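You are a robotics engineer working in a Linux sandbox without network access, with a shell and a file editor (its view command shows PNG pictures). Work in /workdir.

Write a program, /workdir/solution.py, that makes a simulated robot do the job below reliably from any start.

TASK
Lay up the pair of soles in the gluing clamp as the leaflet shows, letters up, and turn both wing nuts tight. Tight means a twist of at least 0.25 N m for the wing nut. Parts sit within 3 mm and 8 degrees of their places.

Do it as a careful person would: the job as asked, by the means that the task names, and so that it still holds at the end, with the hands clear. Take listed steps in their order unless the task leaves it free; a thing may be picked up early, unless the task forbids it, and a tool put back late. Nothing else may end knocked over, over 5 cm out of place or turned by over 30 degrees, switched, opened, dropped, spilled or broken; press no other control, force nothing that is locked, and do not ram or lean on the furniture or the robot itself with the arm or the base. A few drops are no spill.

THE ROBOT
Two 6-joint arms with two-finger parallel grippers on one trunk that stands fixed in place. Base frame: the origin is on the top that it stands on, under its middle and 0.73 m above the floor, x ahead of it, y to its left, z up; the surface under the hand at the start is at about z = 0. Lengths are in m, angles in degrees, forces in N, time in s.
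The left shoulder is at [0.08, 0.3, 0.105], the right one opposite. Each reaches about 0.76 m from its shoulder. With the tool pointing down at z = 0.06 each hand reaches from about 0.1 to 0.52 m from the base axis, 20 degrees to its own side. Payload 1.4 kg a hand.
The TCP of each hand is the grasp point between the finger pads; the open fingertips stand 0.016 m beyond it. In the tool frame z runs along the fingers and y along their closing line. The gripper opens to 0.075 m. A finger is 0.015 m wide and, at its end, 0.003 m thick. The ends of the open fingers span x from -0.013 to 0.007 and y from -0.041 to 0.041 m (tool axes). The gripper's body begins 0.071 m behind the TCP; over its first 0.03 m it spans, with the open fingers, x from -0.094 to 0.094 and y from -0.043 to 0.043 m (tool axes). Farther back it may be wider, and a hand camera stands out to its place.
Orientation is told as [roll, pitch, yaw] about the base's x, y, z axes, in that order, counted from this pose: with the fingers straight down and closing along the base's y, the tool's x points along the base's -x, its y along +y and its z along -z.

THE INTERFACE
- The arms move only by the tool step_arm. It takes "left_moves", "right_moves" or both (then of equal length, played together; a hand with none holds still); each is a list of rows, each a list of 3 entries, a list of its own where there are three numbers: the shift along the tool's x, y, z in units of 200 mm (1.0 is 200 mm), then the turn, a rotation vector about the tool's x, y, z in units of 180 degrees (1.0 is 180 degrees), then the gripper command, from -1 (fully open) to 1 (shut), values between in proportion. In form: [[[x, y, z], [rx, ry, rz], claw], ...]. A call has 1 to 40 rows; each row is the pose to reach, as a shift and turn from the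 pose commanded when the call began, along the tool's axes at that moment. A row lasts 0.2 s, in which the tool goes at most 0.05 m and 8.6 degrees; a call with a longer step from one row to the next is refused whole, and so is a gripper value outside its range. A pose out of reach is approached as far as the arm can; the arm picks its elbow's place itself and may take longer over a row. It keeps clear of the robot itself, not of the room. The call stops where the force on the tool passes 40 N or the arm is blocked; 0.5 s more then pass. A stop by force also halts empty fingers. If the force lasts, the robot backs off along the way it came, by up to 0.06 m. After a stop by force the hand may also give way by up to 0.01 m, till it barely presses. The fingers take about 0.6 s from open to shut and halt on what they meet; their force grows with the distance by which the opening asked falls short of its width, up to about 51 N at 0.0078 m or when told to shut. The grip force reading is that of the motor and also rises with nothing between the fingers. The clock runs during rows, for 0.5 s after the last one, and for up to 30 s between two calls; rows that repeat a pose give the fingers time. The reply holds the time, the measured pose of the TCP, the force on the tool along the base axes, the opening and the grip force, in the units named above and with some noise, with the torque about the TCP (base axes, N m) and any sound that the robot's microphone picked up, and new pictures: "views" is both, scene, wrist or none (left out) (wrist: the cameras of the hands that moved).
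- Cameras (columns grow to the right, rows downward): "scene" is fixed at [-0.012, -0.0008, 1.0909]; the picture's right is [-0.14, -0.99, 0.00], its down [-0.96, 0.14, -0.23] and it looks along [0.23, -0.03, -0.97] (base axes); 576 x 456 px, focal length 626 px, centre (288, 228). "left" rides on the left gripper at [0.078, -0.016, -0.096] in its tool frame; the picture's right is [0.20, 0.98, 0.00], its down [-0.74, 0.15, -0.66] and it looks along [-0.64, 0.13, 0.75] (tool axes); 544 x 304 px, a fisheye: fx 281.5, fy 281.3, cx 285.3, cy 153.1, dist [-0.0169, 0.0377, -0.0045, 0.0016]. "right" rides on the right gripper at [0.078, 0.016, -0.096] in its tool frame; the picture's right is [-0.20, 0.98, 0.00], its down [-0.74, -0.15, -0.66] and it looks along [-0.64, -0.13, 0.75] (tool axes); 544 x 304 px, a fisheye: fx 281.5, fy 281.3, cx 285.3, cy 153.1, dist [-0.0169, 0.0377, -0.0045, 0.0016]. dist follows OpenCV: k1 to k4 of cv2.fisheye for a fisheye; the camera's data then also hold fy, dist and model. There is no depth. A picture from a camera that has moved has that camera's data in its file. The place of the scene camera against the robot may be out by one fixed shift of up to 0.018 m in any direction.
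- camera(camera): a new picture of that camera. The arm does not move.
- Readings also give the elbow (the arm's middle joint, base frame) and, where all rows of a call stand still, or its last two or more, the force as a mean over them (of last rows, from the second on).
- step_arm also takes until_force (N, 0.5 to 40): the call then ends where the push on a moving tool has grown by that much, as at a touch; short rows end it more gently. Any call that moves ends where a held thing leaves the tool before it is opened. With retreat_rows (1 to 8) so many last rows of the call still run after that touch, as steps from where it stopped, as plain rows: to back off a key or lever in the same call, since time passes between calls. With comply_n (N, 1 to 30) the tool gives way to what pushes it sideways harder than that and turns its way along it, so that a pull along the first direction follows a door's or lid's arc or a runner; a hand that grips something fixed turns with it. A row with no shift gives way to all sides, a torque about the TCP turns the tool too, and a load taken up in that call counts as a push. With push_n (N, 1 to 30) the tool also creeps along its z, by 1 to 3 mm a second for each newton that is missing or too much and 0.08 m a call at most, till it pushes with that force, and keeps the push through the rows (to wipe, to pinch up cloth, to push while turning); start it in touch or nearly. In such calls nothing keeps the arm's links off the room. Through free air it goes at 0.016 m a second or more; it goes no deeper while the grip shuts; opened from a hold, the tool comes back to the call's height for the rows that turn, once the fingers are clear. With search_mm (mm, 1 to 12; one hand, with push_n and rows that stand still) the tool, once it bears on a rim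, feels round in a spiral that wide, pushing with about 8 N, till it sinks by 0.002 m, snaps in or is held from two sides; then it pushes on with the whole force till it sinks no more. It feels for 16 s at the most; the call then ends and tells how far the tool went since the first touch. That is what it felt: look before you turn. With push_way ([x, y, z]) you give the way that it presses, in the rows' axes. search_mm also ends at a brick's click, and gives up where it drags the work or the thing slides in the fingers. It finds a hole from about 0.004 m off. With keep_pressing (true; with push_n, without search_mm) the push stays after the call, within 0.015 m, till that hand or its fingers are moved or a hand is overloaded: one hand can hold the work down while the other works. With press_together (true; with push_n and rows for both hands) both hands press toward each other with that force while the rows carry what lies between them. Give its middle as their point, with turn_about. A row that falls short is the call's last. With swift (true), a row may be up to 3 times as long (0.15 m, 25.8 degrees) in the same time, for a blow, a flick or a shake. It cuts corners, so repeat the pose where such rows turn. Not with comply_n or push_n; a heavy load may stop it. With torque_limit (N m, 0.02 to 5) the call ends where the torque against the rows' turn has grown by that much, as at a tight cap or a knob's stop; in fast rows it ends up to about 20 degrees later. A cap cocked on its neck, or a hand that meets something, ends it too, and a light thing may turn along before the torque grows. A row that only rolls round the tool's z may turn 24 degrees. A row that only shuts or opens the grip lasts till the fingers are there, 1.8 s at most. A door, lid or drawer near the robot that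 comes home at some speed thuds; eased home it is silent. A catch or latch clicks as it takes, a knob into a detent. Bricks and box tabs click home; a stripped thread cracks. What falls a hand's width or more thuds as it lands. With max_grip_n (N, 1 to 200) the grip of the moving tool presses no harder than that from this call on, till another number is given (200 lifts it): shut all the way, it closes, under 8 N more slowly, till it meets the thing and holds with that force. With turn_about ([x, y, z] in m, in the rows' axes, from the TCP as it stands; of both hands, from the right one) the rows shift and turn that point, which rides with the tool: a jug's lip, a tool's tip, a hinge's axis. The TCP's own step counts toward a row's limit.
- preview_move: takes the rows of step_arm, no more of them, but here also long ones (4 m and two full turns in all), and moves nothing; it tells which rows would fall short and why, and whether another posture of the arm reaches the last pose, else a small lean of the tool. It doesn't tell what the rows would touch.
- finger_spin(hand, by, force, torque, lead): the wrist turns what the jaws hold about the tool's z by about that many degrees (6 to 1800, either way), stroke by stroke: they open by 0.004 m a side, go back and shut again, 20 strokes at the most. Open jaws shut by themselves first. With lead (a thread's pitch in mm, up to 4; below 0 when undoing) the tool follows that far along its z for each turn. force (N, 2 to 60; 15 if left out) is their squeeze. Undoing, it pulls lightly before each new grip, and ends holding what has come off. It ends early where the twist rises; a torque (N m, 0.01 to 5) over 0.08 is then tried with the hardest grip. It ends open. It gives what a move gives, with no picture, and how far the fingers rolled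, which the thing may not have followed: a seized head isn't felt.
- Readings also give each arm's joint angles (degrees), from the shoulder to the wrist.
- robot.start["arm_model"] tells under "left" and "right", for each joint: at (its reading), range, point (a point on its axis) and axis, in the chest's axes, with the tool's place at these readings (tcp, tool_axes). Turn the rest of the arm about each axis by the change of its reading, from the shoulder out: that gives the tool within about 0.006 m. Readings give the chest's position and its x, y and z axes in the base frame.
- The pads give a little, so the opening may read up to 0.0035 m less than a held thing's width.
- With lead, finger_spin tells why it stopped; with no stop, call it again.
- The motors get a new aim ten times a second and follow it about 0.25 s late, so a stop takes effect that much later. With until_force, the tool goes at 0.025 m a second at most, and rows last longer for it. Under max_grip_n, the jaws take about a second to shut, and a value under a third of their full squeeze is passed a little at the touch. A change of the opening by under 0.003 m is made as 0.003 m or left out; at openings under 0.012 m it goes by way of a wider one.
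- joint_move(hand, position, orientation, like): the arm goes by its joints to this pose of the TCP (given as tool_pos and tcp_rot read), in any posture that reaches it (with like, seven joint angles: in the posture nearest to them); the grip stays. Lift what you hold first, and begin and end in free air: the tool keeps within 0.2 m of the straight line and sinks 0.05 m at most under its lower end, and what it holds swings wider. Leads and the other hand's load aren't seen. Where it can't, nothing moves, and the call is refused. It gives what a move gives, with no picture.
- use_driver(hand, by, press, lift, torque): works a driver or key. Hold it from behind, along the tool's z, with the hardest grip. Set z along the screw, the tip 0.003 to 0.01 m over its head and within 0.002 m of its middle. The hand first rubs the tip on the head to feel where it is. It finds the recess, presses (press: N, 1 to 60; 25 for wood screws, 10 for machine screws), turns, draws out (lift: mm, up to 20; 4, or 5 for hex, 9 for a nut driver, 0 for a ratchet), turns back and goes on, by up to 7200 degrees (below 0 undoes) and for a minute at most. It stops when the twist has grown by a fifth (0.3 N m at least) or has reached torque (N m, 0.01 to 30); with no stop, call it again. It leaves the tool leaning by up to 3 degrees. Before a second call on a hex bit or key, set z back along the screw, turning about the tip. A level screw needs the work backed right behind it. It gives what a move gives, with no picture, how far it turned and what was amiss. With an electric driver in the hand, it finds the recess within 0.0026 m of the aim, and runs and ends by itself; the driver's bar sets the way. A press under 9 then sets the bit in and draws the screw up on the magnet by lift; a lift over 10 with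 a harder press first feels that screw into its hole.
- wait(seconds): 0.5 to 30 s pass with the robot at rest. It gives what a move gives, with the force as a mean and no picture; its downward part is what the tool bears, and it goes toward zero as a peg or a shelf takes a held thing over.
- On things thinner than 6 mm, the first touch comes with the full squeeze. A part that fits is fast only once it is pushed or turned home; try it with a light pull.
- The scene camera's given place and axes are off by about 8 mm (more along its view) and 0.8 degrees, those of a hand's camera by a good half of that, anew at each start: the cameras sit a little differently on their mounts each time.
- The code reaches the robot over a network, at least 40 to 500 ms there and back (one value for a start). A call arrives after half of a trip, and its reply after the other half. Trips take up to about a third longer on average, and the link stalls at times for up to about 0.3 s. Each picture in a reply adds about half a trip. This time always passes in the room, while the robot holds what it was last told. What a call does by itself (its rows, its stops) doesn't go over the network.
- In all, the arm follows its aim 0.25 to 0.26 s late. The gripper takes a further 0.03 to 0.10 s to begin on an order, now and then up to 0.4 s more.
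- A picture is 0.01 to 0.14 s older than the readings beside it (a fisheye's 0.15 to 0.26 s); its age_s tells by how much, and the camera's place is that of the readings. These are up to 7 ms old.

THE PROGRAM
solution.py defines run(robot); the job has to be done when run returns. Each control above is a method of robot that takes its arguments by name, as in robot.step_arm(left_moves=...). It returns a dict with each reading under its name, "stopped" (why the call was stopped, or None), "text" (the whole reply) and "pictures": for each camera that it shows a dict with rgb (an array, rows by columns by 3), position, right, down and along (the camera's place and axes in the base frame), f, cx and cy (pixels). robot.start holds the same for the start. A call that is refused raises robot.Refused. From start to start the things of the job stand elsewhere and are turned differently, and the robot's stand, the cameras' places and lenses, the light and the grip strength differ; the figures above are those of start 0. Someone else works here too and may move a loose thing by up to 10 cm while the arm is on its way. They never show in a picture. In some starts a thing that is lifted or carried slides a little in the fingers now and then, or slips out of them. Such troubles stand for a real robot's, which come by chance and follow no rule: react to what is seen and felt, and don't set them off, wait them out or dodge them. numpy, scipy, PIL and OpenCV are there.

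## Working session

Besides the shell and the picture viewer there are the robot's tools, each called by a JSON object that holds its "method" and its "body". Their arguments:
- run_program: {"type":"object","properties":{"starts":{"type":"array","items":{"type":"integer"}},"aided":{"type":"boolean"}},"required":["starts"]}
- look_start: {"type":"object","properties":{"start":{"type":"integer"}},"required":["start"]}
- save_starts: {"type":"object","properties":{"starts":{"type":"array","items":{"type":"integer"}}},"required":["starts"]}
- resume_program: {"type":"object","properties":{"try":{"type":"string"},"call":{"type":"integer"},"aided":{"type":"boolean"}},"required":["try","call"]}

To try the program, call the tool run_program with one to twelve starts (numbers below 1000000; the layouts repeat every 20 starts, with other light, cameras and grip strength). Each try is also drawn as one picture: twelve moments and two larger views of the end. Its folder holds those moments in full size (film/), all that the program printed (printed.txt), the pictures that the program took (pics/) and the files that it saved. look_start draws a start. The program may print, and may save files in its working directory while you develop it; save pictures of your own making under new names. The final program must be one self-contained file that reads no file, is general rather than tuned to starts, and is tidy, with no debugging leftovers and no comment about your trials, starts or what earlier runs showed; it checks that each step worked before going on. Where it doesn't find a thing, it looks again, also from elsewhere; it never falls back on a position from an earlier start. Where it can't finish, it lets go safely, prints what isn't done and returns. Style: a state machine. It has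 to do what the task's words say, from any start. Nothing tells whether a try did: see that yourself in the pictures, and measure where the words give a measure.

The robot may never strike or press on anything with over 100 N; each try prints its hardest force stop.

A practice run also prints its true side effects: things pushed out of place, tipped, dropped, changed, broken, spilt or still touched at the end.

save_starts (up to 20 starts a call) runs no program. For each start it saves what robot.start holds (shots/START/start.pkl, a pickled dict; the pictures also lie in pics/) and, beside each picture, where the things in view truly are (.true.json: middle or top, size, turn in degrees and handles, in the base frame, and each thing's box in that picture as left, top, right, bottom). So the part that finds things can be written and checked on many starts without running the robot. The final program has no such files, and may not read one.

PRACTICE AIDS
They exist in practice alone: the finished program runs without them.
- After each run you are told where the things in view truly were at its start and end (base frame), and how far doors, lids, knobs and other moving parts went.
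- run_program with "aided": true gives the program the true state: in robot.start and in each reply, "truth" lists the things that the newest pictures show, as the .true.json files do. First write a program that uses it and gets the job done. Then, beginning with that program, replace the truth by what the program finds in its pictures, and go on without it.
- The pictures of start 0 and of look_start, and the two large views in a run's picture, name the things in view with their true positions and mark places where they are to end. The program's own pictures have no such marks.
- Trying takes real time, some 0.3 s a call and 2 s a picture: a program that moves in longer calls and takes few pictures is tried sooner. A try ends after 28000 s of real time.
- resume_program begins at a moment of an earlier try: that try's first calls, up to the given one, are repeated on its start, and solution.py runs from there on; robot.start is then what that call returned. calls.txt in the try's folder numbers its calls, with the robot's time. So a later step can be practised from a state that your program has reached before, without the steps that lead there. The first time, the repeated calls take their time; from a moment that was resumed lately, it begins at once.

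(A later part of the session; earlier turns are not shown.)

```bash
cd /workdir; cat src/e_plan.py src/f_rig.py
```

```text
# ---------------------------------------------------------------- planning

def furniture(board):
    """The leaflet's easel behind the board, the camera's pole and the feet of the arms."""
    easel = np.array([(0, 0), (0.2, 0), (0.2, 0.275)]) + (BOARD_SIZE[0] / 2 + 5 * MM, 0)
    solids = [(Prism([easel], -0.24, 0.24, "paper", step=1), board.pose @ turn(0, 90))]
    for middle, radius, high in (((0, 0), 0.055, 0.08), ((0, 0), 0.025, 1.0),
                                 ((0.06, 0.3), 0.05, 0.15), ((0.06, -0.3), 0.05, 0.15)):
        solids.append((Prism([circle(radius, middle)], 0, high, "paper"), np.eye(4)))
    return solids


class Relief:
    """How high things stand at each place of the table."""

    CELL, CORNER, CELLS = 2 * MM, np.array([-0.1, -0.8]), np.array([450, 800])

    def __init__(self, solids):
        heights, far = np.zeros(self.CELLS, np.float32), 50.0
        for prism, pose in solids:
            corners = carry(pose, list(itertools.product(*prism.box.T)))
            low, high = self.cells(corners.min(0)), self.cells(corners.max(0)) + 1
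            cells = np.mgrid[low[0]:high[0], low[1]:high[1]].reshape(2, -1).T
            eye = np.r_[corners.mean(0)[:2], far]
            rays = np.c_[cells * self.CELL + self.CORNER, np.zeros(len(cells))] - eye
            near, reach, _ = prism.hit(carry(inverse(pose), eye), rays @ pose[:3, :3])
            met = tuple(cells[near].T)
            heights[met] = np.maximum(heights[met], far * (1 - reach))
        self.maps = {0: heights}

    def cells(self, points):
        return np.clip(((points[..., :2] - self.CORNER) / self.CELL + 0.5).astype(int), 0, self.CELLS - 1)

    def under(self, points, margin=0.0):
        """The greatest height within a margin round each point."""
        radius = int(round(margin / self.CELL))
        if radius not in self.maps:
            disc = cv2.getStructuringElement(cv2.MORPH_ELLIPSE, (2 * radius + 1,) * 2)
            self.maps[radius] = cv2.dilate(self.maps[0], disc)
        cells = self.cells(points)
        return self.maps[radius][cells[..., 0], cells[..., 1]]

    def gap(self, poses, points, margin):
        """For each pose, how far the points that it carries stay above everything."""
        points = carry_all(poses, points)
        return (points[..., 2] - self.under(points, margin)).min(1)


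def gripper_points(opening, step):
    """Points on the fingers, the gripper's body, its camera and the wrist, in the tool frame."""
    finger = np.vstack([np.linspace(a, b, int(length(b - a) / step) + 2) for piece in FINGER_PIECES
                        for a, b in itertools.combinations(FINGER[piece], 2)])
    first = np.unique(np.round(finger / step * 1.5), axis=0, return_index=True)[1]
    finger = np.vstack([FINGER, finger[first]]) + [0, opening / 2, 0]
    body = np.mgrid[-0.094:0.094:13j, -0.043:0.043:7j, -0.071:-0.071:1j].reshape(3, -1).T
    upper = np.vstack([np.mgrid[-0.094:0.108:4j, -0.045:0.045:2j, -0.09:-0.13:2j].reshape(3, -1).T,
                       np.mgrid[-0.09:0:2j, -0.045:0.045:2j, -0.18:-0.23:2j].reshape(3, -1).T])
    return np.vstack([finger, finger * [1, -1, 1], body, upper])


class Grasp:
    """The tool's pose in a part's frame, the width that it meets and how awkward it is."""

    def __init__(self, pose, width, cost, final=True):
        self.pose, self.width, self.cost, self.final = pose, width, cost, final
        self.opening = width + 10 * MM


def pinch(x, y, height, yaw, pitch):
    """The tool from above, with the lowest corner of its fingertips at a height."""
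    return tool_at((x, y, height + 6 * MM * abs(np.sin(pitch * RAD))), yaw, pitch) @ shift(z=-TIP)


def grasps(part):
    flips, pitches = (0, 180), (0, -10, 10, -20, 20, -30, 30)
    if part.kind == "washer":
        return [Grasp(pinch(0, 0, 2 * MM, yaw, pitch), 22 * MM, abs(pitch) / 8)
                for yaw in range(0, 360, 30) for pitch in pitches]
    if part.kind == "bar":
        return [Grasp(pinch(x, 0, 2 * MM, yaw, pitch), 20 * MM, abs(pitch) / 8 + abs(x) * 100, final=x == 0)
                for x in (0, -35 * MM, 35 * MM) for yaw in flips for pitch in pitches]
    if part.kind == "nut":
        hub = [Grasp(pinch(0, 0, 2.5 * MM, yaw, pitch), 2 * HUB_RADIUS, abs(pitch) / 8, final=pitch == 0)
               for yaw in flips for pitch in pitches]
        tips = [Grasp(shift(z=16 * MM) @ turn(0, angle) @ tool_at((0, 0, TIP - 4.5 * MM), 90 + yaw),
                      49 * MM, 2, final=False) for angle in (-90, -55, 55, 90) for yaw in flips]
        ends = [Grasp(shift(z=6.5 * MM) @ turn(0, angle) @ pinch(0, 0, -6 * MM, yaw, pitch) @ shift(x=2 * MM),
                      13 * MM, 2 + abs(pitch) / 8, final=False)
                for angle in (-90, 90) for yaw in flips for pitch in (0, -15, 15)]
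        return hub + tips + ends
    height, width, places = 2 * MM, 51 * MM, ((-30, 2.6, 4.8), (-24, 3.1, 4.8), (-18, 3.6, 4))
    if part.kind == "pad":
        height, width, places = 3 * MM, 55 * MM, ((-30, 1.5, 2), (-24, 1.5, 2), (-15, 1.3, 1))
    return [Grasp(pinch(x * MM, y * MM * part.side, height, yaw + slant * part.side, pitch), width,
                  pitch ** 2 / 40 + abs(x + 24) / 12 + yaw / 180)
            for x, y, slant in places for yaw in flips for pitch in pitches]


class Leg:
    """One carry: which hand takes the part how, where it lets go, and how the part then rests."""

    def __init__(self, hand, grasp, target, rest=None):
        self.hand, self.grasp, self.target = hand, grasp, target
        self.final = rest is None
        self.rest = target if self.final else rest


class Planner:
    """Finds the fewest and easiest carries that bring a part to one of its goal poses."""

    LEG, SPARE, LIFT = 12.0, 2.5, 20 * MM

    def __init__(self, hands, estimate, board, part):
        self.filter, self.board, self.part = estimate, board, part
        self.relief = Relief(estimate.solids([part]))
        self.options = [(hand, grasp) for hand in hands for grasp in grasps(part)]

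    def costs(self, poses, moves, margins, step, options=None):
        """For each option and pose of the part: the cost of holding it there and through the moves."""
        table, shapes = np.full((len(self.options), len(poses)), np.inf), {}
        for row, (hand, grasp) in enumerate(self.options):
            if options is not None and not options[row]:
                continue
            if grasp.opening not in shapes:
                shapes[grasp.opening] = gripper_points(grasp.opening, step)
            tools = poses @ grasp.pose
            room = np.min([hand.room(tools)] + [hand.room(move @ tools) for move in moves], axis=0)
            able = np.flatnonzero(room > self.SPARE)
            cost = grasp.cost / 2 + 0.4 * np.maximum(9 - room[able], 0)
            for margin, price in margins:
                cost += np.where(self.relief.gap(tools[able], shapes[grasp.opening], margin) < 0.5 * MM, price, 0)
            table[row, able] = cost
        return table

    def spots(self):
        """Free, firm places on the board: poses to let go in, poses of rest, and which rest each gives."""
        board = self.board.pose
        rests = [(np.eye(4), [np.eye(4)])]
        if self.part.kind == "nut":
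            lying = shift(z=HUB_RADIUS) @ turn(0, 90) @ shift(z=-HUB_TOP)
            tipped = [shift(y=y) @ turn(0, -np.sign(y) * 15) @ shift(y=-y) for y in (-HUB_RADIUS, HUB_RADIUS)]
            rests = [(np.eye(4), [np.eye(4)] + tipped), (lying, [lying]), (lying @ turn(2, 180), [lying @ turn(2, 180)])]
        grid = [BOARD_SIZE[axis] * np.linspace(-0.44, 0.44, count) for axis, count in enumerate((13, 31))]
        places = list(itertools.product(*grid)) + [(BATTEN_X.mean(), y) for y in BATTEN_Y]
        turns = np.array([turn(2, yaw) for yaw in range(0, 360, 30)])
        frames = (np.array([board @ shift(*place) for place in places])[:, None] @ turns).reshape(-1, 4, 4)
        ground, things = Relief(self.board.solids()), Relief(self.filter.solids([self.part, self.board]))
        targets, settled, owners = [], [], []
        feet = [(x * np.ptp(BATTEN_X) / 2, y * 6 * MM, 0) for x in (1, -1) for y in (1, -1)]
        bridged = (ground.under(carry_all(frames, feet)).min(1) > BOARD_Z + 3 * MM) & (np.ptp(self.part.points) > 0.1)
        for rest, releases in rests:
            points = carry_all(frames, carry(rest, self.part.points))
            top = ground.under(points, 8 * MM).max(1)
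            around = points + 0.1 * (points - frames[:, None, :3, 3])
            firm = bridged | (ground.under(around).min(1) > np.maximum(top - MM, BOARD_Z / 2))
            for index in np.flatnonzero(firm & (things.under(points, 14 * MM).max(1) == 0)):
                frame = shift(z=top[index] - frames[index, 2, 3]) @ frames[index]
                targets += [frame @ release for release in releases]
                owners += [len(settled)] * len(releases)
                settled.append(frame @ rest)
        return np.array(targets), np.array(settled), np.array(owners)

    def plan(self, pose, goals, entry, holder=None):
        """The legs from a pose to a goal, or None; `entry` lists the moves needed at the goal.

        With a holder, a pair of hand and grasp, the part is already in that hand.
        """
        tight, lift = [(0, np.inf), (2 * MM, 8), (4 * MM, 1.5), (8 * MM, 1)], [shift(z=self.LIFT)]
        if holder is None:
            first = self.costs(pose[None], lift, tight, 4 * MM)[:, 0]
        else:
            first = np.r_[0, np.full(len(self.options), np.inf)]
            self.options.insert(0, holder)
        last = self.costs(goals, entry, tight, 4 * MM, [grasp.final for _, grasp in self.options])
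        total = first + last.min(1)
        row = total.argmin()
        direct = [Leg(*self.options[row], goals[last[row].argmin()])]
        if total[row] < self.LEG:
            return direct
        targets, rests, owners = self.spots()
        if not len(targets):
            return direct if np.isfinite(total[row]) else None
        loose = [(10 * MM, np.inf)]
        put, take = self.costs(targets, lift, loose, 14 * MM), self.costs(rests, lift, loose, 14 * MM)
        detour = 6 * (length(targets[:, :3, 3] - pose[:3, 3]) + length(targets[:, :3, 3] - goals[0, :3, 3]))
        best, least, trail, reached = direct, total[row], [], first
        for _ in range(3):
            arrive = reached[:, None] + put + detour + self.LEG
            carriers, onward = arrive.argmin(0), arrive.min(0) + take[:, owners]
            trail.append((carriers, onward.argmin(1)))
            reached = onward.min(1)
            total = reached + last.min(1)
            row = total.argmin()
            if total[row] < least:
                best, least = [Leg(*self.options[row], goals[last[row].argmin()])], total[row]
                for carriers, spots in trail[::-1]:
                    spot = spots[row]
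                    row = carriers[spot]
                    best.insert(0, Leg(*self.options[row], targets[spot], rests[owners[spot]]))
        return best if np.isfinite(least) else None


def within_reach(hand, pose, points, relief, margin, floor):
    """The pose, leant outward as far as the reach needs and raised to keep its gap above things."""
    bearing = unit(hand.posture(pose)[:2])
    leans = np.array([nudged(pose, np.r_[0, 0, 0, lean * bearing[1], -lean * bearing[0], 0])
                      for lean in np.arange(0, 50, 2.0)])
    lowest = carry_all(leans, points)[..., 2].min(1)
    leans[:, 2, 3] += np.maximum(np.maximum(8 * MM - relief.gap(leans, points, margin), floor - lowest), 0)
    able = np.flatnonzero(hand.room(leans) > 1.5)
    return leans[able[0]] if len(able) else None


def route(hand, start, end, points, relief, floor=0.0):
    """Poses that lead up from the start, across above everything and down to the end, or None."""
    first, last = hand.posture(start), hand.posture(end)
    count = int(max(length((last - first)[:2]) / 0.02, np.abs(last - first)[3:].max() / 7)) + 2
    across = np.array([hand.posed(posture) for posture in np.linspace(first, last, count)])
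    for margin in (24 * MM, 12 * MM, 6 * MM):
        lowest = carry_all(across, points)[..., 2].min(1)
        rise = np.maximum(12 * MM - relief.gap(across, points, margin), floor - lowest)
        height = (across[:, 2, 3] + np.maximum(rise, 0)).max()
        up, down = ([shift(z=z - pose[2, 3]) @ pose for z in np.arange(pose[2, 3] + 0.015, height, 0.015)]
                    for pose in (start, end))
        level = [shift(z=height - pose[2, 3]) @ pose for pose in across]
        poses = [pose if hand.room(pose) > 1.5 else within_reach(hand, pose, points, relief, margin, 0)
                 for pose in up + level + down[::-1]]
        if all(pose is not None for pose in poses):
            return poses + [end]
    return None


# ---------------------------------------------------------------- motion

def line(start, end, stride, swing):
    """Poses from start (left out) to end in even steps."""
    step = between(start, end)
    count = int(max(1, np.ceil(length(step[:3]) / stride), np.ceil(length(step[3:]) / swing)))
    return [nudged(start, step * (k + 1) / count) for k in range(count)]


def above(pose, height):
    return shift(z=height) @ pose


class Rig:
    """Moves the hands to true poses and keeps the filter up with the readings."""

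    def __init__(self, robot, hands, estimate):
        self.robot, self.hands, self.filter = robot, hands, estimate
        self.stopped = None

    def play(self, hand, steps, **options):
        """One call of rows, given as poses in the tool's frame. Tells whether it ran to its end."""
        claw = float(np.clip(1 - 2 * hand.claw / FULL_OPENING, -1, 1))
        last, steps = steps[-1], [between(np.eye(4), step) for step in steps]
        rows = [[(step[:3] / 0.2).tolist(), (step[3:] / 180).tolist(), claw] for step in steps]
        reply = self.robot.step_arm(**{hand.name + "_moves": rows}, **options)
        for each in self.hands:
            before = each.joints
            each.read(reply)
            if np.abs(each.joints - before).max() > 0.3:
                self.filter.travelled(each, each.joints - before)
        self.stopped = reply["stopped"]
        # The joints hunt round their aim, so only a part of a small miss is taken for real.
        miss = between(hand.reading, hand.aim @ last)
        known = not self.stopped and "push_n" not in options
        hand.aim = nudged(hand.reading, known * miss * min(0.7, 1.5 * MM / (length(miss[:3]) + 1e-9)))
        return not self.stopped

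    def move(self, hand, poses, stride=0.03, swing=8.0, **options):
        """Lead the tool through true poses."""
        aims = [hand.aim]
        for pose in poses:
            joints = np.clip(hand.joints_for(pose), JOINT_LOW + 0.5, JOINT_HIGH - 0.5)
            aims += line(aims[-1], hand.chain(joints)[0], stride, swing)
        aims.append(aims[-1])
        return all(self.play(hand, [inverse(aims[first]) @ aim for aim in aims[first + 1:first + 41]], **options)
                   for first in range(0, len(aims) - 1, 40))

    def reach(self, hand, pose, stride):
        """Move to a nearby pose, and once more if the tool has ended clearly off it."""
        self.move(hand, [pose], stride)
        if length((hand.pose - pose)[:3, 3]) > 1.8 * MM:
            self.move(hand, [pose], stride)

    def press(self, hand, force, rows, **options):
        """Let the tool creep straight down till it pushes with a force."""
        return self.play(hand, [np.eye(4)] * rows, push_n=force, push_way=(-hand.pose[2, :3]).tolist(), **options)

    def jaws(self, hand, opening, force=200):
        hand.claw = min(opening, FULL_OPENING)
        self.play(hand, [np.eye(4)] * 2, max_grip_n=force)

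    def look(self, hand):
        return View(hand, self.robot.camera(camera=hand.name)["pictures"][hand.name])
```

```bash
cd /workdir; cat src/g_job.py
```

```text
# ---------------------------------------------------------------- the job

class Seat:
    """A place in the clamp, in the bed's frame, and the part that has been put there."""

    def __init__(self, name, kind, side, pose, clear):
        self.name, self.kind, self.side, self.pose = name, kind, side, pose
        self.rise = clear - pose[2, 3]
        self.part = None

    def goals(self, bed):
        """The poses in which a part fits here."""
        step = {"bar": 180, "washer": 30, "nut": 10}.get(self.kind, 360)
        return np.array([bed.pose @ self.pose @ turn(2, yaw) for yaw in range(0, 360, step)])

    def entry(self, bed):
        """The moves that a hand needs room for when it holds a part at the seat."""
        axis = bed.pose @ self.pose
        turns = (-60, -120, -180) if self.kind == "nut" else ()
        return [shift(z=self.rise)] + [axis @ turn(2, yaw) @ inverse(axis) for yaw in turns]


def seats():
    """The leaflet's steps in their order."""
    steps, level = [], PLATE
    for kind in ("outsole", "midsole", "footbed", "pad"):
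        steps += [Seat(f"{name} {kind}", kind, side, shift(0, side * SOLE_Y, level), PIN_TOP + 4 * MM)
                  for name, side in (("left", 1), ("right", -1))]
        level += THICKNESS[kind]
    level -= GROOVE_DEPTH
    for kind, height in (("bar", level), ("washer", level + THICKNESS["bar"]), ("nut", STUD_TOP - LEAD_IN)):
        steps += [Seat(f"{name} {kind}", kind, 0, flat(x, 0, height, 90), STUD_TOP + 4 * MM)
                  for name, x in (("toe", STUD_X), ("heel", -STUD_X))]
    return steps


def doubt(across, up, lean, yaw):
    """Standard deviations of a pose, from millimetres and degrees."""
    return np.array([across * MM, across * MM, up * MM, lean, lean, yaw])


def note(*words):
    print(*words, flush=True)


class Job:
    """The state machine. Each state is a method that returns the next state."""

    TRIES = 14

    def __init__(self, robot):
        self.hands = [Hand(1, robot.start), Hand(-1, robot.start)]
        self.bed, self.board, self.seats = Body("bed", "bed"), Body("board", "board"), seats()
        self.parts = [Body(seat.name if seat.side else seat.kind, seat.kind, seat.side) for seat in self.seats]
        self.filter = Filter(self.hands, [self.bed, self.board] + self.parts)
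        self.rig = Rig(robot, self.hands, self.filter)
        self.seat = self.part = self.leg = None
        self.tries = 0

    def run(self):
        state = self.survey
        while state is not None:
            state = state()

    # ------------------------------------------------------------ getting about

    def shape(self, hand):
        """Points of the gripper and of what it holds, in the tool frame."""
        points = gripper_points(hand.width, 10 * MM)
        return points if hand.held is None else np.vstack([points, carry(hand.held.local, hand.held.points)])

    def relief(self):
        return Relief(self.filter.solids([hand.held for hand in self.hands]))

    def go(self, hand, pose, floor=0.0):
        """Take a hand over everything to a pose, with the other hand out of the way."""
        other = self.hands[hand is self.hands[0]]
        if other.side * other.pose[1, 3] < 0.4 and other.side * pose[1, 3] > other.side * other.pose[1, 3] - 0.5:
            self.park(other)
        poses = route(hand, hand.pose, pose, self.shape(hand), self.relief(), floor)
        return poses is not None and self.rig.move(hand, poses)

    def park(self, hand):
        pose = tool_at((0.26, 0.47 * hand.side, 0.14), 0)
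        poses = route(hand, hand.pose, pose, self.shape(hand), self.relief(), BOARD_Z + STUD_TOP + 10 * MM)
        self.rig.move(hand, poses or [above(hand.pose, 0.05), pose])

    def hover(self, hand, pose, height):
        """A pose within reach at a height over another."""
        raised = within_reach(hand, above(pose, height), self.shape(hand), self.relief(), 4 * MM, 0)
        return above(pose, height) if raised is None else raised

    # ------------------------------------------------------------ looking

    def look(self, hand):
        """A new picture, with the hand's errors brought up to date from the clamp and the board."""
        view = self.rig.look(hand)
        self.filter.loosen(self.bed, doubt(0.1, 0, 0, 0.04))
        laid = [seat.part for seat in self.seats if seat.part is not None and seat.part.kind != "nut"]
        view.anchored = self.filter.observe(view, [self.bed] + laid[-6:] + [self.board], 0.45)
        return view

    def measure(self, view, body, *doubts):
        """Fit a body to a view, with ever wider doubt about it till it fits well."""
        start, best = self.filter.state(), (0.0, None)
        for sigmas in doubts:
            self.filter.restore(start)
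            self.filter.loosen(body, sigmas)
            share = self.filter.observe(view, [body], 0.45)
            if share > best[0] + 0.05:
                best = share, self.filter.state()
            if share > 0.78:
                break
        self.filter.restore(best[1] if best[0] >= 0.45 else start)
        return best[0] >= 0.45

    def measure_resting(self, view, part):
        lean = 6 if part.kind == "nut" and tilt(part.pose) > 30 else 0.2
        return self.measure(view, part, doubt(2, 0.2, lean, 3), doubt(6, 0.3, lean, 6), doubt(5, 3, 4 + lean, 6))

    def measure_held(self, view, part):
        return self.measure(view, part, np.array([0.7 * MM, 0.3 * MM, 0.2 * MM, 0.3, 0.7, 0.7]),
                            np.array([4 * MM, 0.7 * MM, 1.5 * MM, 1.5, 6, 3]))

    # ------------------------------------------------------------ states

    def survey(self):
        raise NotImplementedError

    def choose(self):
        """Take up the leaflet's next step."""
        self.seat = next((seat for seat in self.seats if seat.part is None), None)
        if self.seat is None:
            return self.retighten
        laid = [seat.part for seat in self.seats]
        free = [part for part in self.parts if (part.kind, part.side) == (self.seat.kind, self.seat.side)
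                and part not in laid]
        goal = (self.bed.pose @ self.seat.pose)[:3, 3]
        self.part = min(free, key=lambda part: np.inf if part.local is None else length(part.pose[:3, 3] - goal))
        self.tries = 0
        note("Step:", self.seat.name)
        return self.plan

    def plan(self):
        """Decide on the next carry of the part."""
        self.tries += 1
        if self.tries > self.TRIES:
            return self.give_up
        if self.part.local is None:
            return self.search
        planner = Planner(self.hands, self.filter, self.board, self.part)
        holder = None
        if self.part.parent in self.hands:
            hand, grasp = self.part.parent, self.leg.grasp
            holder = hand, Grasp(inverse(self.part.local), grasp.width, 0, grasp.final and self.leg.final)
        legs = planner.plan(self.part.pose, self.seat.goals(self.bed), self.seat.entry(self.bed), holder)
        if legs is None:
            note("No way found to carry the", self.part.name)
            return self.give_up if holder else self.search
        self.leg = legs[0]
        return self.carry if holder else self.approach

    def approach(self):
        """Bring the open hand over the part and find the part exactly."""
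        hand, grasp, part = self.leg.hand, self.leg.grasp, self.part
        planned = part.pose
        hand.claw = grasp.opening + 12 * MM
        if not self.go(hand, self.hover(hand, planned @ grasp.pose, 0.055), self.floor(hand, planned)):
            return self.plan
        if not self.measure_resting(self.look(hand), part):
            return self.search
        change = between(planned, part.pose)
        if length(change[:3]) > 8 * MM or length(change[3:]) > 7:
            return self.plan
        return self.grip

    def floor(self, hand, pose):
        """Long ways lead over the height of the studs, wherever the clamp may have been put meanwhile."""
        return BOARD_Z + STUD_TOP + 10 * MM if length((hand.pose - pose)[:2, 3]) > 0.1 else 0.0

    def grip(self):
        """Close on the part, lift it and see how it sits in the fingers."""
        hand, grasp, part, rig = self.leg.hand, self.leg.grasp, self.part, self.rig
        top = carry(part.pose, part.points)[:, 2].max()
        hand.claw = grasp.opening
        tool = part.pose @ grasp.pose
        rig.move(hand, [above(tool, min(top - carry(tool, (0, 0, TIP))[2] + 7 * MM, Planner.LIFT))], stride=0.012)
        if not self.measure_resting(self.look(hand), part):
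            return self.search
        tool = part.pose @ grasp.pose
        rig.move(hand, [above(tool, 5 * MM)], stride=5 * MM)
        rig.reach(hand, tool, 3 * MM)
        if length((hand.pose - tool)[:3, 3]) < 3.5 * MM:
            rig.jaws(hand, 0, 16 if part.kind in FOAM else 30)
        if not 0.75 * grasp.width - 1.5 * MM < hand.width < grasp.width + 3.5 * MM:
            note("The fingers did not close well on the", part.name)
            rig.jaws(hand, grasp.opening)
            rig.move(hand, [above(hand.pose, Planner.LIFT)], stride=0.01)
            return self.plan
        seated = inverse(hand.pose) @ part.pose
        seated[1, 3] += (inverse(grasp.pose) - seated)[1, 3]
        self.filter.put(part, hand, hand.pose @ seated, np.array([MM, 0.6 * MM, 0.6 * MM, 0.7, 1.5, 1.5]))
        hand.held = part
        if part.kind in FOAM:
            part.prisms = build(part.kind, part.side, min(1.0, hand.width / grasp.width))
        rig.move(hand, [above(hand.pose, Planner.LIFT)], stride=6 * MM)
        if self.holding():
            self.measure_held(rig.look(hand), part)
        return self.carry

    def holding(self):
        return self.leg.hand.width > 0.6 * self.leg.grasp.width

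    def target(self, height=0.0):
        """The tool's pose that holds the part at a height over where it is to be let go."""
        goal = self.leg.target
        if self.leg.final:
            goals = self.seat.goals(self.bed)
            goal = goals[np.einsum("nij,ij->n", goals[:, :3, :3], goal[:3, :3]).argmax()]
        return above(goal, height) @ inverse(self.part.local)

    def carry(self):
        """Take the part over its place and line it up there."""
        hand, rise = self.leg.hand, self.seat.rise if self.leg.final else 8 * MM
        if not self.holding():
            return self.dropped
        if min(hand.room(self.target()), hand.room(self.target(rise))) < 0.8:
            return self.plan
        arrived = self.go(hand, self.hover(hand, self.target(), rise + 8 * MM))
        for height in (4 * MM, 0):
            if not self.holding():
                return self.dropped
            if not arrived:
                return self.plan
            view = self.look(hand)
            if self.leg.final and view.anchored < 0.45:
                return self.search
            self.measure_held(view, self.part)
            arrived = self.rig.move(hand, [self.target(rise + height)], stride=5 * MM)
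        return self.insert if self.leg.final else self.set_down

    def lower(self, start, end, stage):
        """Lower the held part in stages; tells whether nothing held it up."""
        hand = self.leg.hand
        for height in np.linspace(start, end, int(np.ceil((start - end) / stage)) + 1)[1:]:
            self.rig.move(hand, [self.target(height)], stride=3 * MM)
            if (hand.pose - self.target(height))[2, 3] > 3 * MM or not self.holding():
                return False
        return True

    def set_down(self):
        """Put the part down on the board, to be taken anew."""
        self.lower(8 * MM, -0.5 * MM, 5 * MM)
        if not self.holding():
            return self.dropped
        self.let_go(None, self.leg.rest, 0.045)
        return self.plan

    def let_go(self, parent, pose, height):
        hand = self.leg.hand
        self.rig.jaws(hand, self.leg.grasp.opening - 2 * MM)
        self.filter.put(self.part, parent, pose, doubt(1.5, 0.4, 0.3, 1.5))
        self.part.prisms = build(self.part.kind, self.part.side)
        hand.held = None
        self.rig.move(hand, [above(hand.pose, Planner.LIFT), self.hover(hand, hand.pose, height)], stride=8 * MM)

    def insert(self):
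        """Lower the part between the pins or onto the stud."""
        hand, seat, part, rig = self.leg.hand, self.seat, self.part, self.rig
        rig.move(hand, [self.target(seat.rise - 2.5 * MM)], stride=3 * MM)
        entered = self.lower(seat.rise - 2.5 * MM, max(seat.rise - 11 * MM, -MM), 9 * MM)
        if not entered and not seat.side and self.holding():
            rig.press(hand, 8, 4, search_mm=4)
        if entered or not seat.side:
            self.lower((hand.pose - self.target())[2, 3], -1.5 * MM, 12 * MM)
        if not self.holding():
            return self.dropped
        self.measure_held(self.look(hand), part)
        if not self.sits(inverse(self.bed.pose) @ part.pose, 2.5 * MM):
            note("The", part.name, "did not go down into its place")
            rig.move(hand, [above(hand.pose, (self.target(seat.rise) - hand.pose)[2, 3])], stride=5 * MM)
            return self.plan
        if part.kind == "nut":
            return self.run_down
        self.let_go(self.bed, self.bed.pose @ seat.pose @ turn(2, heading(inverse(self.bed.pose @ seat.pose) @ part.pose)),
                    max(seat.rise, 0.045))
        return self.check

    def sits(self, pose, allowance):
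        """Whether a pose in the bed's frame is that of the current seat."""
        error = inverse(self.seat.pose) @ pose
        period = {"bar": 180, "washer": 1, "nut": 1}.get(self.seat.kind, 360)
        heights = carry(error, self.part.points)[:, 2] - self.part.points[:, 2]
        return (length(error[:2, 3]) < allowance and heights.max() < allowance + MM
                and abs(wrap(heading(error), period)) < 4)

    def check(self):
        """See that the part lies in its place."""
        if not self.measure_resting(self.look(self.leg.hand), self.part):
            return self.search
        if not self.sits(self.part.local, 2.5 * MM):
            note("The", self.part.name, "lies out of place")
            return self.plan
        self.seat.part = self.part
        return self.choose

    def dropped(self):
        note("The", self.part.name, "slipped out of the fingers")
        self.leg.hand.held = self.part.parent = self.part.local = None
        return self.search

    def search(self):
        return self.give_up

    def run_down(self):
        """Turn the nut down in strokes of half a turn till the twist rises."""
        hand, nut, rig = self.leg.hand, self.part, self.rig
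        stud = self.bed.pose @ self.seat.pose
        first = self.target()
        self.filter.put(nut, self.bed, self.leg.target, doubt(0.3, 1, 0.3, 3))
        hand.held = None
        for stroke in range(24):
            sink = min(stroke * 0.6 * MM, 6.5 * MM)
            if stroke:
                rig.jaws(hand, 0.06)
                rig.move(hand, self.swept(stud, above(first, -sink), turned, 0))
                rig.reach(hand, above(first, -sink), 3 * MM)
                if stroke % 3 == 0:
                    self.look(hand)
                rig.jaws(hand, 0, 200)
            start = hand.pose
            options = {"push_n": 5} if stroke < 2 else {}
            free = rig.move(hand, self.swept(stud, start, 0, -180), torque_limit=0.25, **options)
            turned = wrap(heading(hand.pose) - heading(first) + 90) - 90
            note("stroke", stroke, "turned", turned, "z", (hand.pose - first)[2, 3] * 1000, "w", hand.width * 1000,
                 "T", hand.torque, "F", hand.force, rig.stopped)
            if not free:
                break
        for _ in range(6):
            if abs(hand.torque[2]) > 0.6:
                break
            rig.move(hand, self.swept(stud, hand.pose, 0, -4))
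            note(" more", heading(hand.pose) - heading(first), hand.torque, hand.force, hand.width)
        rig.jaws(hand, 0.06)
        rig.move(hand, [above(hand.pose, 0.03)], stride=8 * MM)
        self.look(hand)
        self.seat.part = nut
        return self.choose

    @staticmethod
    def swept(axis, pose, start, end):
        """The pose carried round a frame's z from one angle to another."""
        angles = np.linspace(start, end, int(abs(end - start) / 7.5) + 2)[1:]
        return [axis @ turn(2, angle) @ inverse(axis) @ pose for angle in angles]

    def retighten(self):
        return None

    def give_up(self):
        note("Not done:", ", ".join(seat.name for seat in self.seats if seat.part is None))


def run(robot):
    Job(robot).run()
```

```bash
cd /workdir; cat dev/xp.py dev/rp.py dev/replay.py dev/truth.py dev/mont.py dev/ed.py dev/tplan.py; cat solution.py
```

```text
import sys; sys.path.insert(0,'/workdir/dev')
from truth import *
import sol,time,traceback,glob
LOG=[];FITS=[]
TR=[]
def tprint(*a):
    if not TR: TR.append(open('trace.txt','w'))
    print('[%d]'%(len(LOG)-1),*a,flush=True,file=TR[0])
def _note(*a):
    a=[('%.2f'%x if isinstance(x,float) else x) for x in a]
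    tprint('##',*a)
    if a[0]!='Step:' and a[0][0].isupper(): print('[%d]'%(len(LOG)-1),*a)
sol.note=_note
class Rec:
    def __init__(s,r): s.r=r; s.start=r.start; s.Refused=r.Refused
    def __getattr__(s,n):
        def f(**k):
            o=getattr(s.r,n)(**k);LOG.append((n,k,o))
            if o.get('stopped'): tprint('STOP',o['stopped'])
            elif 'out of reach' in o['text'] or 'would meet' in o['text']: tprint('TEXT',o['text'].split('\n')[-1])
            if 'sound' in o: tprint('SOUND',o['sound'])
            return o
        return f
def snapshot(job):
    F=job.filter
    return dict(errors=[h.errors.copy() for h in job.hands],joints=[h.joints.copy() for h in job.hands],width=[h.width for h in job.hands],gain=[h.gain for h in job.hands],cov=F.covariance.astype(np.float32),
      bodies=[(None if b.parent is None else 'bed' if b.parent is job.bed else b.parent.name,None if b.local is None else b.local.copy()) for b in F.bodies],
      seats=[None if s.part is None else job.parts.index(s.part) for s in job.seats],reading=[h.reading.copy() for h in job.hands],claw=[h.claw for h in job.hands])
def restore(j,snap):
    F=j.filter
    for i,(h,e,q,w,g) in enumerate(zip(j.hands,snap['errors'],snap['joints'],snap['width'],snap['gain'])):
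        h.errors,h.joints,h.width,h.gain,h.held=e.copy(),q,w,g,None
        if 'reading' in snap: h.reading,h.claw=snap['reading'][i],snap['claw'][i];h.aim=h.reading
    par={None:None,'bed':j.bed,'left':j.hands[0],'right':j.hands[1]}
    for b,(p,l) in zip(F.bodies,snap['bodies']):
        b.parent,b.local=par[p],l;b.prisms=build(b.kind,b.side)
        if b.parent in j.hands:
            b.parent.held=b
            if b.kind in FOAM: b.prisms=build(b.kind,b.side,min(1,b.parent.width/.051))
    F.covariance=snap['cov'].astype(float);F.covariance+=1e-12*np.eye(F.size)
    for st,i in zip(j.seats,snap['seats']): st.part=None if i is None else j.parts[i]
    if j.board.local is not None: F.furniture=furniture(j.board)
STEPS={}
def instrument(job):
    F=job.filter;obs=F.observe
    def observe(view,bodies,needed=.5):
        snap=snapshot(job);b=bodies[0];p0=b.pose;c0=view.camera;view.edges=None
        q=obs(view,bodies,needed);d=between(inverse(c0)@p0,inverse(view.camera)@b.pose)
        FITS.append(dict(call=len(LOG)-1,hand=view.hand.name,bodies=[F.bodies.index(x) for x in bodies],q=q,before=snap,after=snapshot(job)))
        t='%s q%.2f n%d d%.1fmm %.1fdeg'%(b.name,q,0 if view.edges is None else len(view.edges.points),length(d[:3])*1e3,length(d[3:]))
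        if b is not job.bed:
            if job.seat and b.parent is not None and length((job.bed.pose@job.seat.pose-b.pose)[:2,3])<.03: t+=' seat'+fmt(inverse(job.bed.pose@job.seat.pose)@b.pose)
            else: t+=' '+fmt(b.pose)
        tprint(' fit',t);return q
    F.observe=observe
    def run(state=None):
        state=state or job.survey;t0=time.time()
        while state is not None:
            name=state.__name__
            if name=='choose': STEPS[len(LOG)-1]=snapshot(job)
            state=state()
            if name=='plan' and job.leg and state.__name__ in('approach','carry'):
                l=job.leg;tprint('leg',l.hand.name,'final' if l.final else 'relay','grasp',fmt(l.grasp.pose@DOWN),'to',fmt(l.target))
            elif name=='grip': tprint('grip width %.1f'%(job.leg.hand.width*1e3),'inhand',job.part.parent in job.hands and fmt(inverse(job.part.local)@DOWN))
            elif (name,state and state.__name__) not in(('approach','grip'),('choose','plan'),('carry','insert'),('carry','set_down'),('insert','check'),('check','choose')): tprint(name,'->',state and state.__name__)
        tprint('wall %.0fs'%(time.time()-t0),'clock',[o['clock'] for n,k,o in LOG if o and 'clock' in o][-1])
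    job.run=run
def save():
    for n,k,o in LOG:
        if o and 'pictures' in o and n=='start': o['pictures'].pop('scene',None)
    pickle.dump(LOG,open('log.pkl','wb'));pickle.dump(FITS,open('fits.pkl','wb'));pickle.dump(STEPS,open('steps.pkl','wb'))
def aided_survey(job,truth):
    B=bodies_of(truth);free=list(job.filter.bodies);F=job.filter
    for b,p in B:
        m=[x for x in free if (x.kind,x.side)==(b.kind,b.side)][0];free.remove(m)
        F.put(m,None,p,doubt(1,.2,.05,.5) if m in(job.bed,job.board) else doubt(3,.3,.2,2))
    F.furniture=furniture(job.board)
    for h in job.hands:
        for x,y,yaw,pitch in ((.39,.30,0,-8),(.24,.32,0,0),(.24,.14,-20,0),(.38,.14,-20,-15),(.26,.10,-90,0))+(((.24,.48,10,0),(.38,.46,10,-12)) if h.side<0 else ()):
            T=tool_at((x,y*h.side,.135),yaw*h.side,pitch)
            job.go(h,job.hover(h,T,0));v=job.look(h);F.observe_fingers(v)
    return job.choose
class Dummy:
    def __init__(s,start): s.start=start
def main(robot,patch=None,resume=None):
    r=Rec(robot);state=None
    if resume:
        d=glob.glob('/workdir/runs/%s*'%resume[0])[0];start=pickle.load(open(d+'/log.pkl','rb'))[0][2]
        job=Job(Dummy(start));job.rig.robot=r;restore(job,pickle.load(open(d+'/steps.pkl','rb'))[resume[1]])
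        LOG.append(('start',{},start));LOG.extend([('old',{},{})]*resume[1]);state=job.choose
    else: LOG.append(('start',{},r.start));job=Job(r)
    instrument(job)
    try:
        if patch: patch(job,r)
        job.run(state)
    except Exception: traceback.print_exc()
    finally: save()
from truth import *
from replay import crop,wire,sheet
import glob
from xp import restore
class Dummy:
    def __init__(s,start): s.start=start
class Run:
    def __init__(s,name):
        s.dir=glob.glob('/workdir/runs/%s*'%name)[0]
        s.L=pickle.load(open(s.dir+'/log.pkl','rb'));s.FITS=pickle.load(open(s.dir+'/fits.pkl','rb'))
        s.job=Job(Dummy(s.L[0][2]))
    def restore(s,snap): restore(s.job,snap)
    def view(s,call,when='after',k=-1):
        f=[f for f in s.FITS if f['call']==call][k];s.restore(f[when]);s.f=f
        h=s.job.hands[f['hand']=='right'];return View(h,s.L[call][2]['pictures'][h.name])
    def calls(s): return sorted({f['call'] for f in s.FITS})
def topview(v,frame,z,lo,hi,res=.0004,gain=1.5):
    xs=np.arange(hi[0],lo[0],-res);ys=np.arange(hi[1],lo[1],-res);G=np.stack([*np.meshgrid(xs,ys,indexing='ij'),np.full((len(xs),len(ys)),z)],-1)
    im=pick_up(v.image,v.project(v.camera,carry(frame,G)))
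    im=np.clip(im*gain,0,255).astype(np.uint8)
    for x in np.arange(np.ceil(lo[0]*100),hi[0]*100): 
        r=int((hi[0]-x/100)/res);cv2.line(im,(0,r),(6,r),(255,255,0));cv2.putText(im,'%d'%(x*10),(8,r+3),0,.3,(255,255,0))
    for y in np.arange(np.ceil(lo[1]*100),hi[1]*100):
        c=int((hi[1]-y/100)/res);cv2.line(im,(c,0),(c,6),(255,255,0))
        if y%2==0: cv2.putText(im,'%d'%(y*10),(c-10,16),0,.3,(255,255,0))
    return im
def overlay(r,call,scale=2):
    v=r.view(call);es=[]
    for f in [f for f in r.FITS if f['call']==call]:
        B=[r.job.filter.bodies[i] for i in f['bodies']]
        if any(b.local is None for b in B): continue
        e=body_edges(v,B,r.job.filter.solids(B))
        if len(e.points)==0: continue
        e.match(3);o,w=e.nearest(np.zeros(len(e.points)),1);e.fits=(w>0)&(abs(o)<1);es.append(e)
    return draw(v,es,scale)
def calls(r,a,b):
    for i in range(a,min(b+1,len(r.L))):
        n,k,o=r.L[i]
        if n=='step_arm':
            h='right' if 'right_moves' in k else 'left';m=k[h+'_moves']
            print(i,h[0],len(m),np.round(np.array(m[-1][0])*200,1),np.round(np.array(m[-1][1])*180,1),'%.2f'%m[-1][2],{a:b for a,b in k.items() if 'moves' not in a and a!='push_way'},'p',np.array(o[h+'_tool_pos'])*1000,'F',o[h+'_contact_force'],'T',o[h+'_torque'],'w',o[h+'_width'],o[h+'_grip_force'],o['stopped'] or '')
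        else: print(i,n)
from viz import *
def replay(run, bodies_fn=None, stop=None):
    """yield (idx, view) with hands updated from the log"""
    L=pickle.load(open(run+'/log.pkl','rb'))
    start=L[0][2]
    H=[Hand(1,start),Hand(-1,start)]
    return L,start,H
def crop(view,P,half=40,scale=8,gain=1.6,lines=()):
    cam=view.camera;c=view.project(cam,np.array([P]))[0];x0,y0=int(c[0])-half,int(c[1])-half*2//3
    M=np.float32([[scale,0,-(x0)*scale+ (scale-1)/2],[0,scale,-(y0)*scale+(scale-1)/2]])
    im=cv2.warpAffine(np.clip(view.image*gain,0,255).astype(np.uint8),M,(2*half*scale,half*4//3*scale),flags=cv2.INTER_CUBIC)
    for pts in lines:
        q=view.project(cam,pts)@M[:,:2].T+M[:,2]
        cv2.polylines(im,[np.int32(q*16)],True,(255,0,255),1,cv2.LINE_AA,4)
    return im
def wire(body):
    out=[]
    for p,T in body.solids():
        for r in p.rings:
            for z in (p.low,p.high): out.append(carry(T,np.c_[r,np.full(len(r),z)]))
    return out
def sheet(run,idx=None,cols=3,scale=1.0,gain=1.4):
    L=pickle.load(open(run+'/log.pkl','rb'))
    pics=[(i,list(o['pictures'].values())[0]) for i,(n,k,o) in enumerate(L) if i and o.get('pictures')]
    if isinstance(idx,slice): pics=pics[idx]
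    elif idx is not None: pics=[p for p in pics if p[0] in idx]
    mont([np.clip(p['rgb']*gain,0,255).astype(np.uint8) for i,p in pics],cols,scale=scale,labels=[i for i,_ in pics])
from viz import *
import json,glob
def layout(s):
    out=[]
    for f in sorted(glob.glob(f'/workdir/shots/{s}/pics/*.true.json')):
        d=json.load(open(f)); d=d if isinstance(d,list) else d.get('things',d.get('truth'))
        for t in d:
            if not any(t['name']==o['name'] and np.allclose(t['centre'],o['centre'],atol=.003) for o in out): out.append(t)
    return out
KIND={'outsole':'outsole','midsole':'midsole','footbed':'footbed','pad':'pad','bar':'bar','washer':'washer','nut':'nut','clamp bed':'bed','board':'board'}
def kind_of(t):
    k=[v for n,v in KIND.items() if t['name'].endswith(n)]
    if not k: return None,0
    return k[0],(1 if 'left' in t['name'] else -1 if 'right' in t['name'] else 0)
def pose_of(t):
    k,side=kind_of(t);c=t['centre'];z=t['foot_top_z'][0]
    if k=='bed': return flat(c[0],c[1],.01,t['yaw']+90)
    if k=='board': return flat(c[0],c[1],0,t['yaw']+90)
    if k=='nut' and t['tilt']>45: return flat(*c[:2],.0185,t['yaw'])@turn(0,90)@shift(z=-.0115)
    return flat(c[0],c[1],z,t['yaw'])
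def bodies_of(T):
    out=[]
    for t in T:
        k,side=kind_of(t)
        if k: out.append((Body(k,k,side),pose_of(t)))
    if not any(b.kind=='board' for b,_ in out):
        c=[t for t in T if t['name']=='black left outsole'][0]['centre'];out.append((Body('board','board'),flat(c[0]+.052,c[1]-.174,0,0)))
    return out
import sys,pickle,cv2,numpy as np
def mont(ims,cols,out='/workdir/tmp/a.png',scale=1,labels=None):
    ims=[np.ascontiguousarray(i) for i in ims]
    if scale!=1: ims=[cv2.resize(i,None,fx=scale,fy=scale,interpolation=cv2.INTER_CUBIC if scale>1 else cv2.INTER_AREA) for i in ims]
    if labels is not None:
        ims=[i.copy() for i in ims]
        for i,l in zip(ims,labels): cv2.putText(i,str(l),(4,16),cv2.FONT_HERSHEY_SIMPLEX,0.5,(255,255,0),1)
    h=max(i.shape[0] for i in ims);w=max(i.shape[1] for i in ims)
    ims=[np.pad(i,((0,h-i.shape[0]),(0,w-i.shape[1]),(0,0))) for i in ims]
    while len(ims)%cols: ims.append(np.zeros_like(ims[0]))
    cv2.imwrite(out,np.vstack([np.hstack(ims[i:i+cols]) for i in range(0,len(ims),cols)])[...,::-1])
if __name__=='__main__':
    L=pickle.load(open(sys.argv[1]+'/log.pkl','rb'));idx=[int(a) for a in sys.argv[4:]]
    mont([L[i]['pictures'][L[i]['side']]['rgb'] for i in idx],int(sys.argv[2]),scale=float(sys.argv[3]),labels=idx)
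def sub(f,a,b,n=1):
    f='/workdir/src/'+f if '/' not in f else f
    s=open(f).read();assert a in s,(f,a);assert n!=1 or s.count(a)==1,('many',f,a);open(f,'w').write(s.replace(a,b))
def cut(f,a,b,new):
    """replace from the start of a up to (not including) b"""
    f='/workdir/src/'+f if '/' not in f else f
    s=open(f).read();i=s.index(a);j=s.index(b,i+1) if b else len(s);open(f,'w').write(s[:i]+new+s[j:])
from truth import *
import time
start=pickle.load(open('/workdir/shots/0/start.pkl','rb'))
def test(s,verbose=False):
    H=[Hand(1,start),Hand(-1,start)];B=bodies_of(layout(s));F=Filter(H,[b for b,_ in B])
    for b,p in B:F.put(b,None,p,[1e-3]*6)
    g=lambda k:[b for b,_ in B if b.kind==k]
    bed,board=g('bed')[0],g('board')[0];F.furniture=furniture(board);used=[];out=[];t0=time.time()
    for seat in seats():
        part=[b for b in g(seat.kind) if b.side==seat.side and b not in used][0];used.append(part)
        P=Planner(H,F,board,part);goals=seat.goals(bed);P.cost=0;legs=P.plan(part.pose,goals,seat.entry(bed))
        if legs is None: out.append(seat.kind[:3]+':NONE');part.local=goals[0];continue
        txt='';pose=part.pose
        for l in legs:
            pts=np.vstack([gripper_points(l.grasp.width,.008),carry(inverse(l.grasp.pose),part.points)])
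            r=route(l.hand,shift(z=.02)@pose@l.grasp.pose,shift(z=seat.rise if l.final else .02)@l.target@l.grasp.pose,pts,P.relief)
            txt+=l.hand.name[0].upper()+'%d'%round(tilt(l.target@l.grasp.pose@DOWN))+('!' if r is None else '')
            if verbose: print(seat.name,l.hand.name,fmt(pose@l.grasp.pose@DOWN),'->',fmt(l.target@l.grasp.pose@DOWN),'grasp',fmt(l.grasp.pose@DOWN),r and '%.0f %.0f'%(max(p[2,3] for p in r)*1000,max(tilt(p@DOWN) for p in r)))
            pose=l.rest
        out.append(seat.kind[:3]+':'+txt);part.local=pose
    print(s,' '.join(out),'%.0fs'%(time.time()-t0),flush=True)
if __name__=='__main__':
    if len(sys.argv)>1: test(int(sys.argv[1]),True)
    else:
        for s in range(20): test(s)
import numpy as np
def run(robot):
    def show(t,o):
        print(t,np.round(np.array(o['right_tool_pos'])*1000,1),o['right_tcp_rot'],o['right_contact_force'],o['right_torque'],o['stopped'] or '',end=' | ')
        o=robot.camera(camera='right')
        for t in o['truth']:
            if t['centre'][0]<.36 and t['centre'][2]>.05: print(t['name'][:5],*[int(round(1000*x)) for x in t['centre'][:2]+t['foot_top_z']],'y%d t%d'%(t['yaw'],t['tilt']),end='; ')
        print()
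    def go(rows,claw=1,**k): return robot.step_arm(right_moves=[[[x/200 for x in p],[a/180 for a in r],claw] for p,r in rows],**k)
    Z=[0,0,0]
    show('down',go([([0,0,z],Z) for z in (3,6,8,8)],max_grip_n=200))
    for a in (3,3,-6,-3,-3,6):
        show('yaw%d'%a,go([(Z,[0,0,a*k/3]) for k in (1,2,3,3)]))
    for a in (-3,-3,6,3,3,-6):
        show('y%d'%a,go([([0,a*k/3,0],Z) for k in (1,2,3,3)]))
    show('open',go([(Z,Z)]*2,.25))
```

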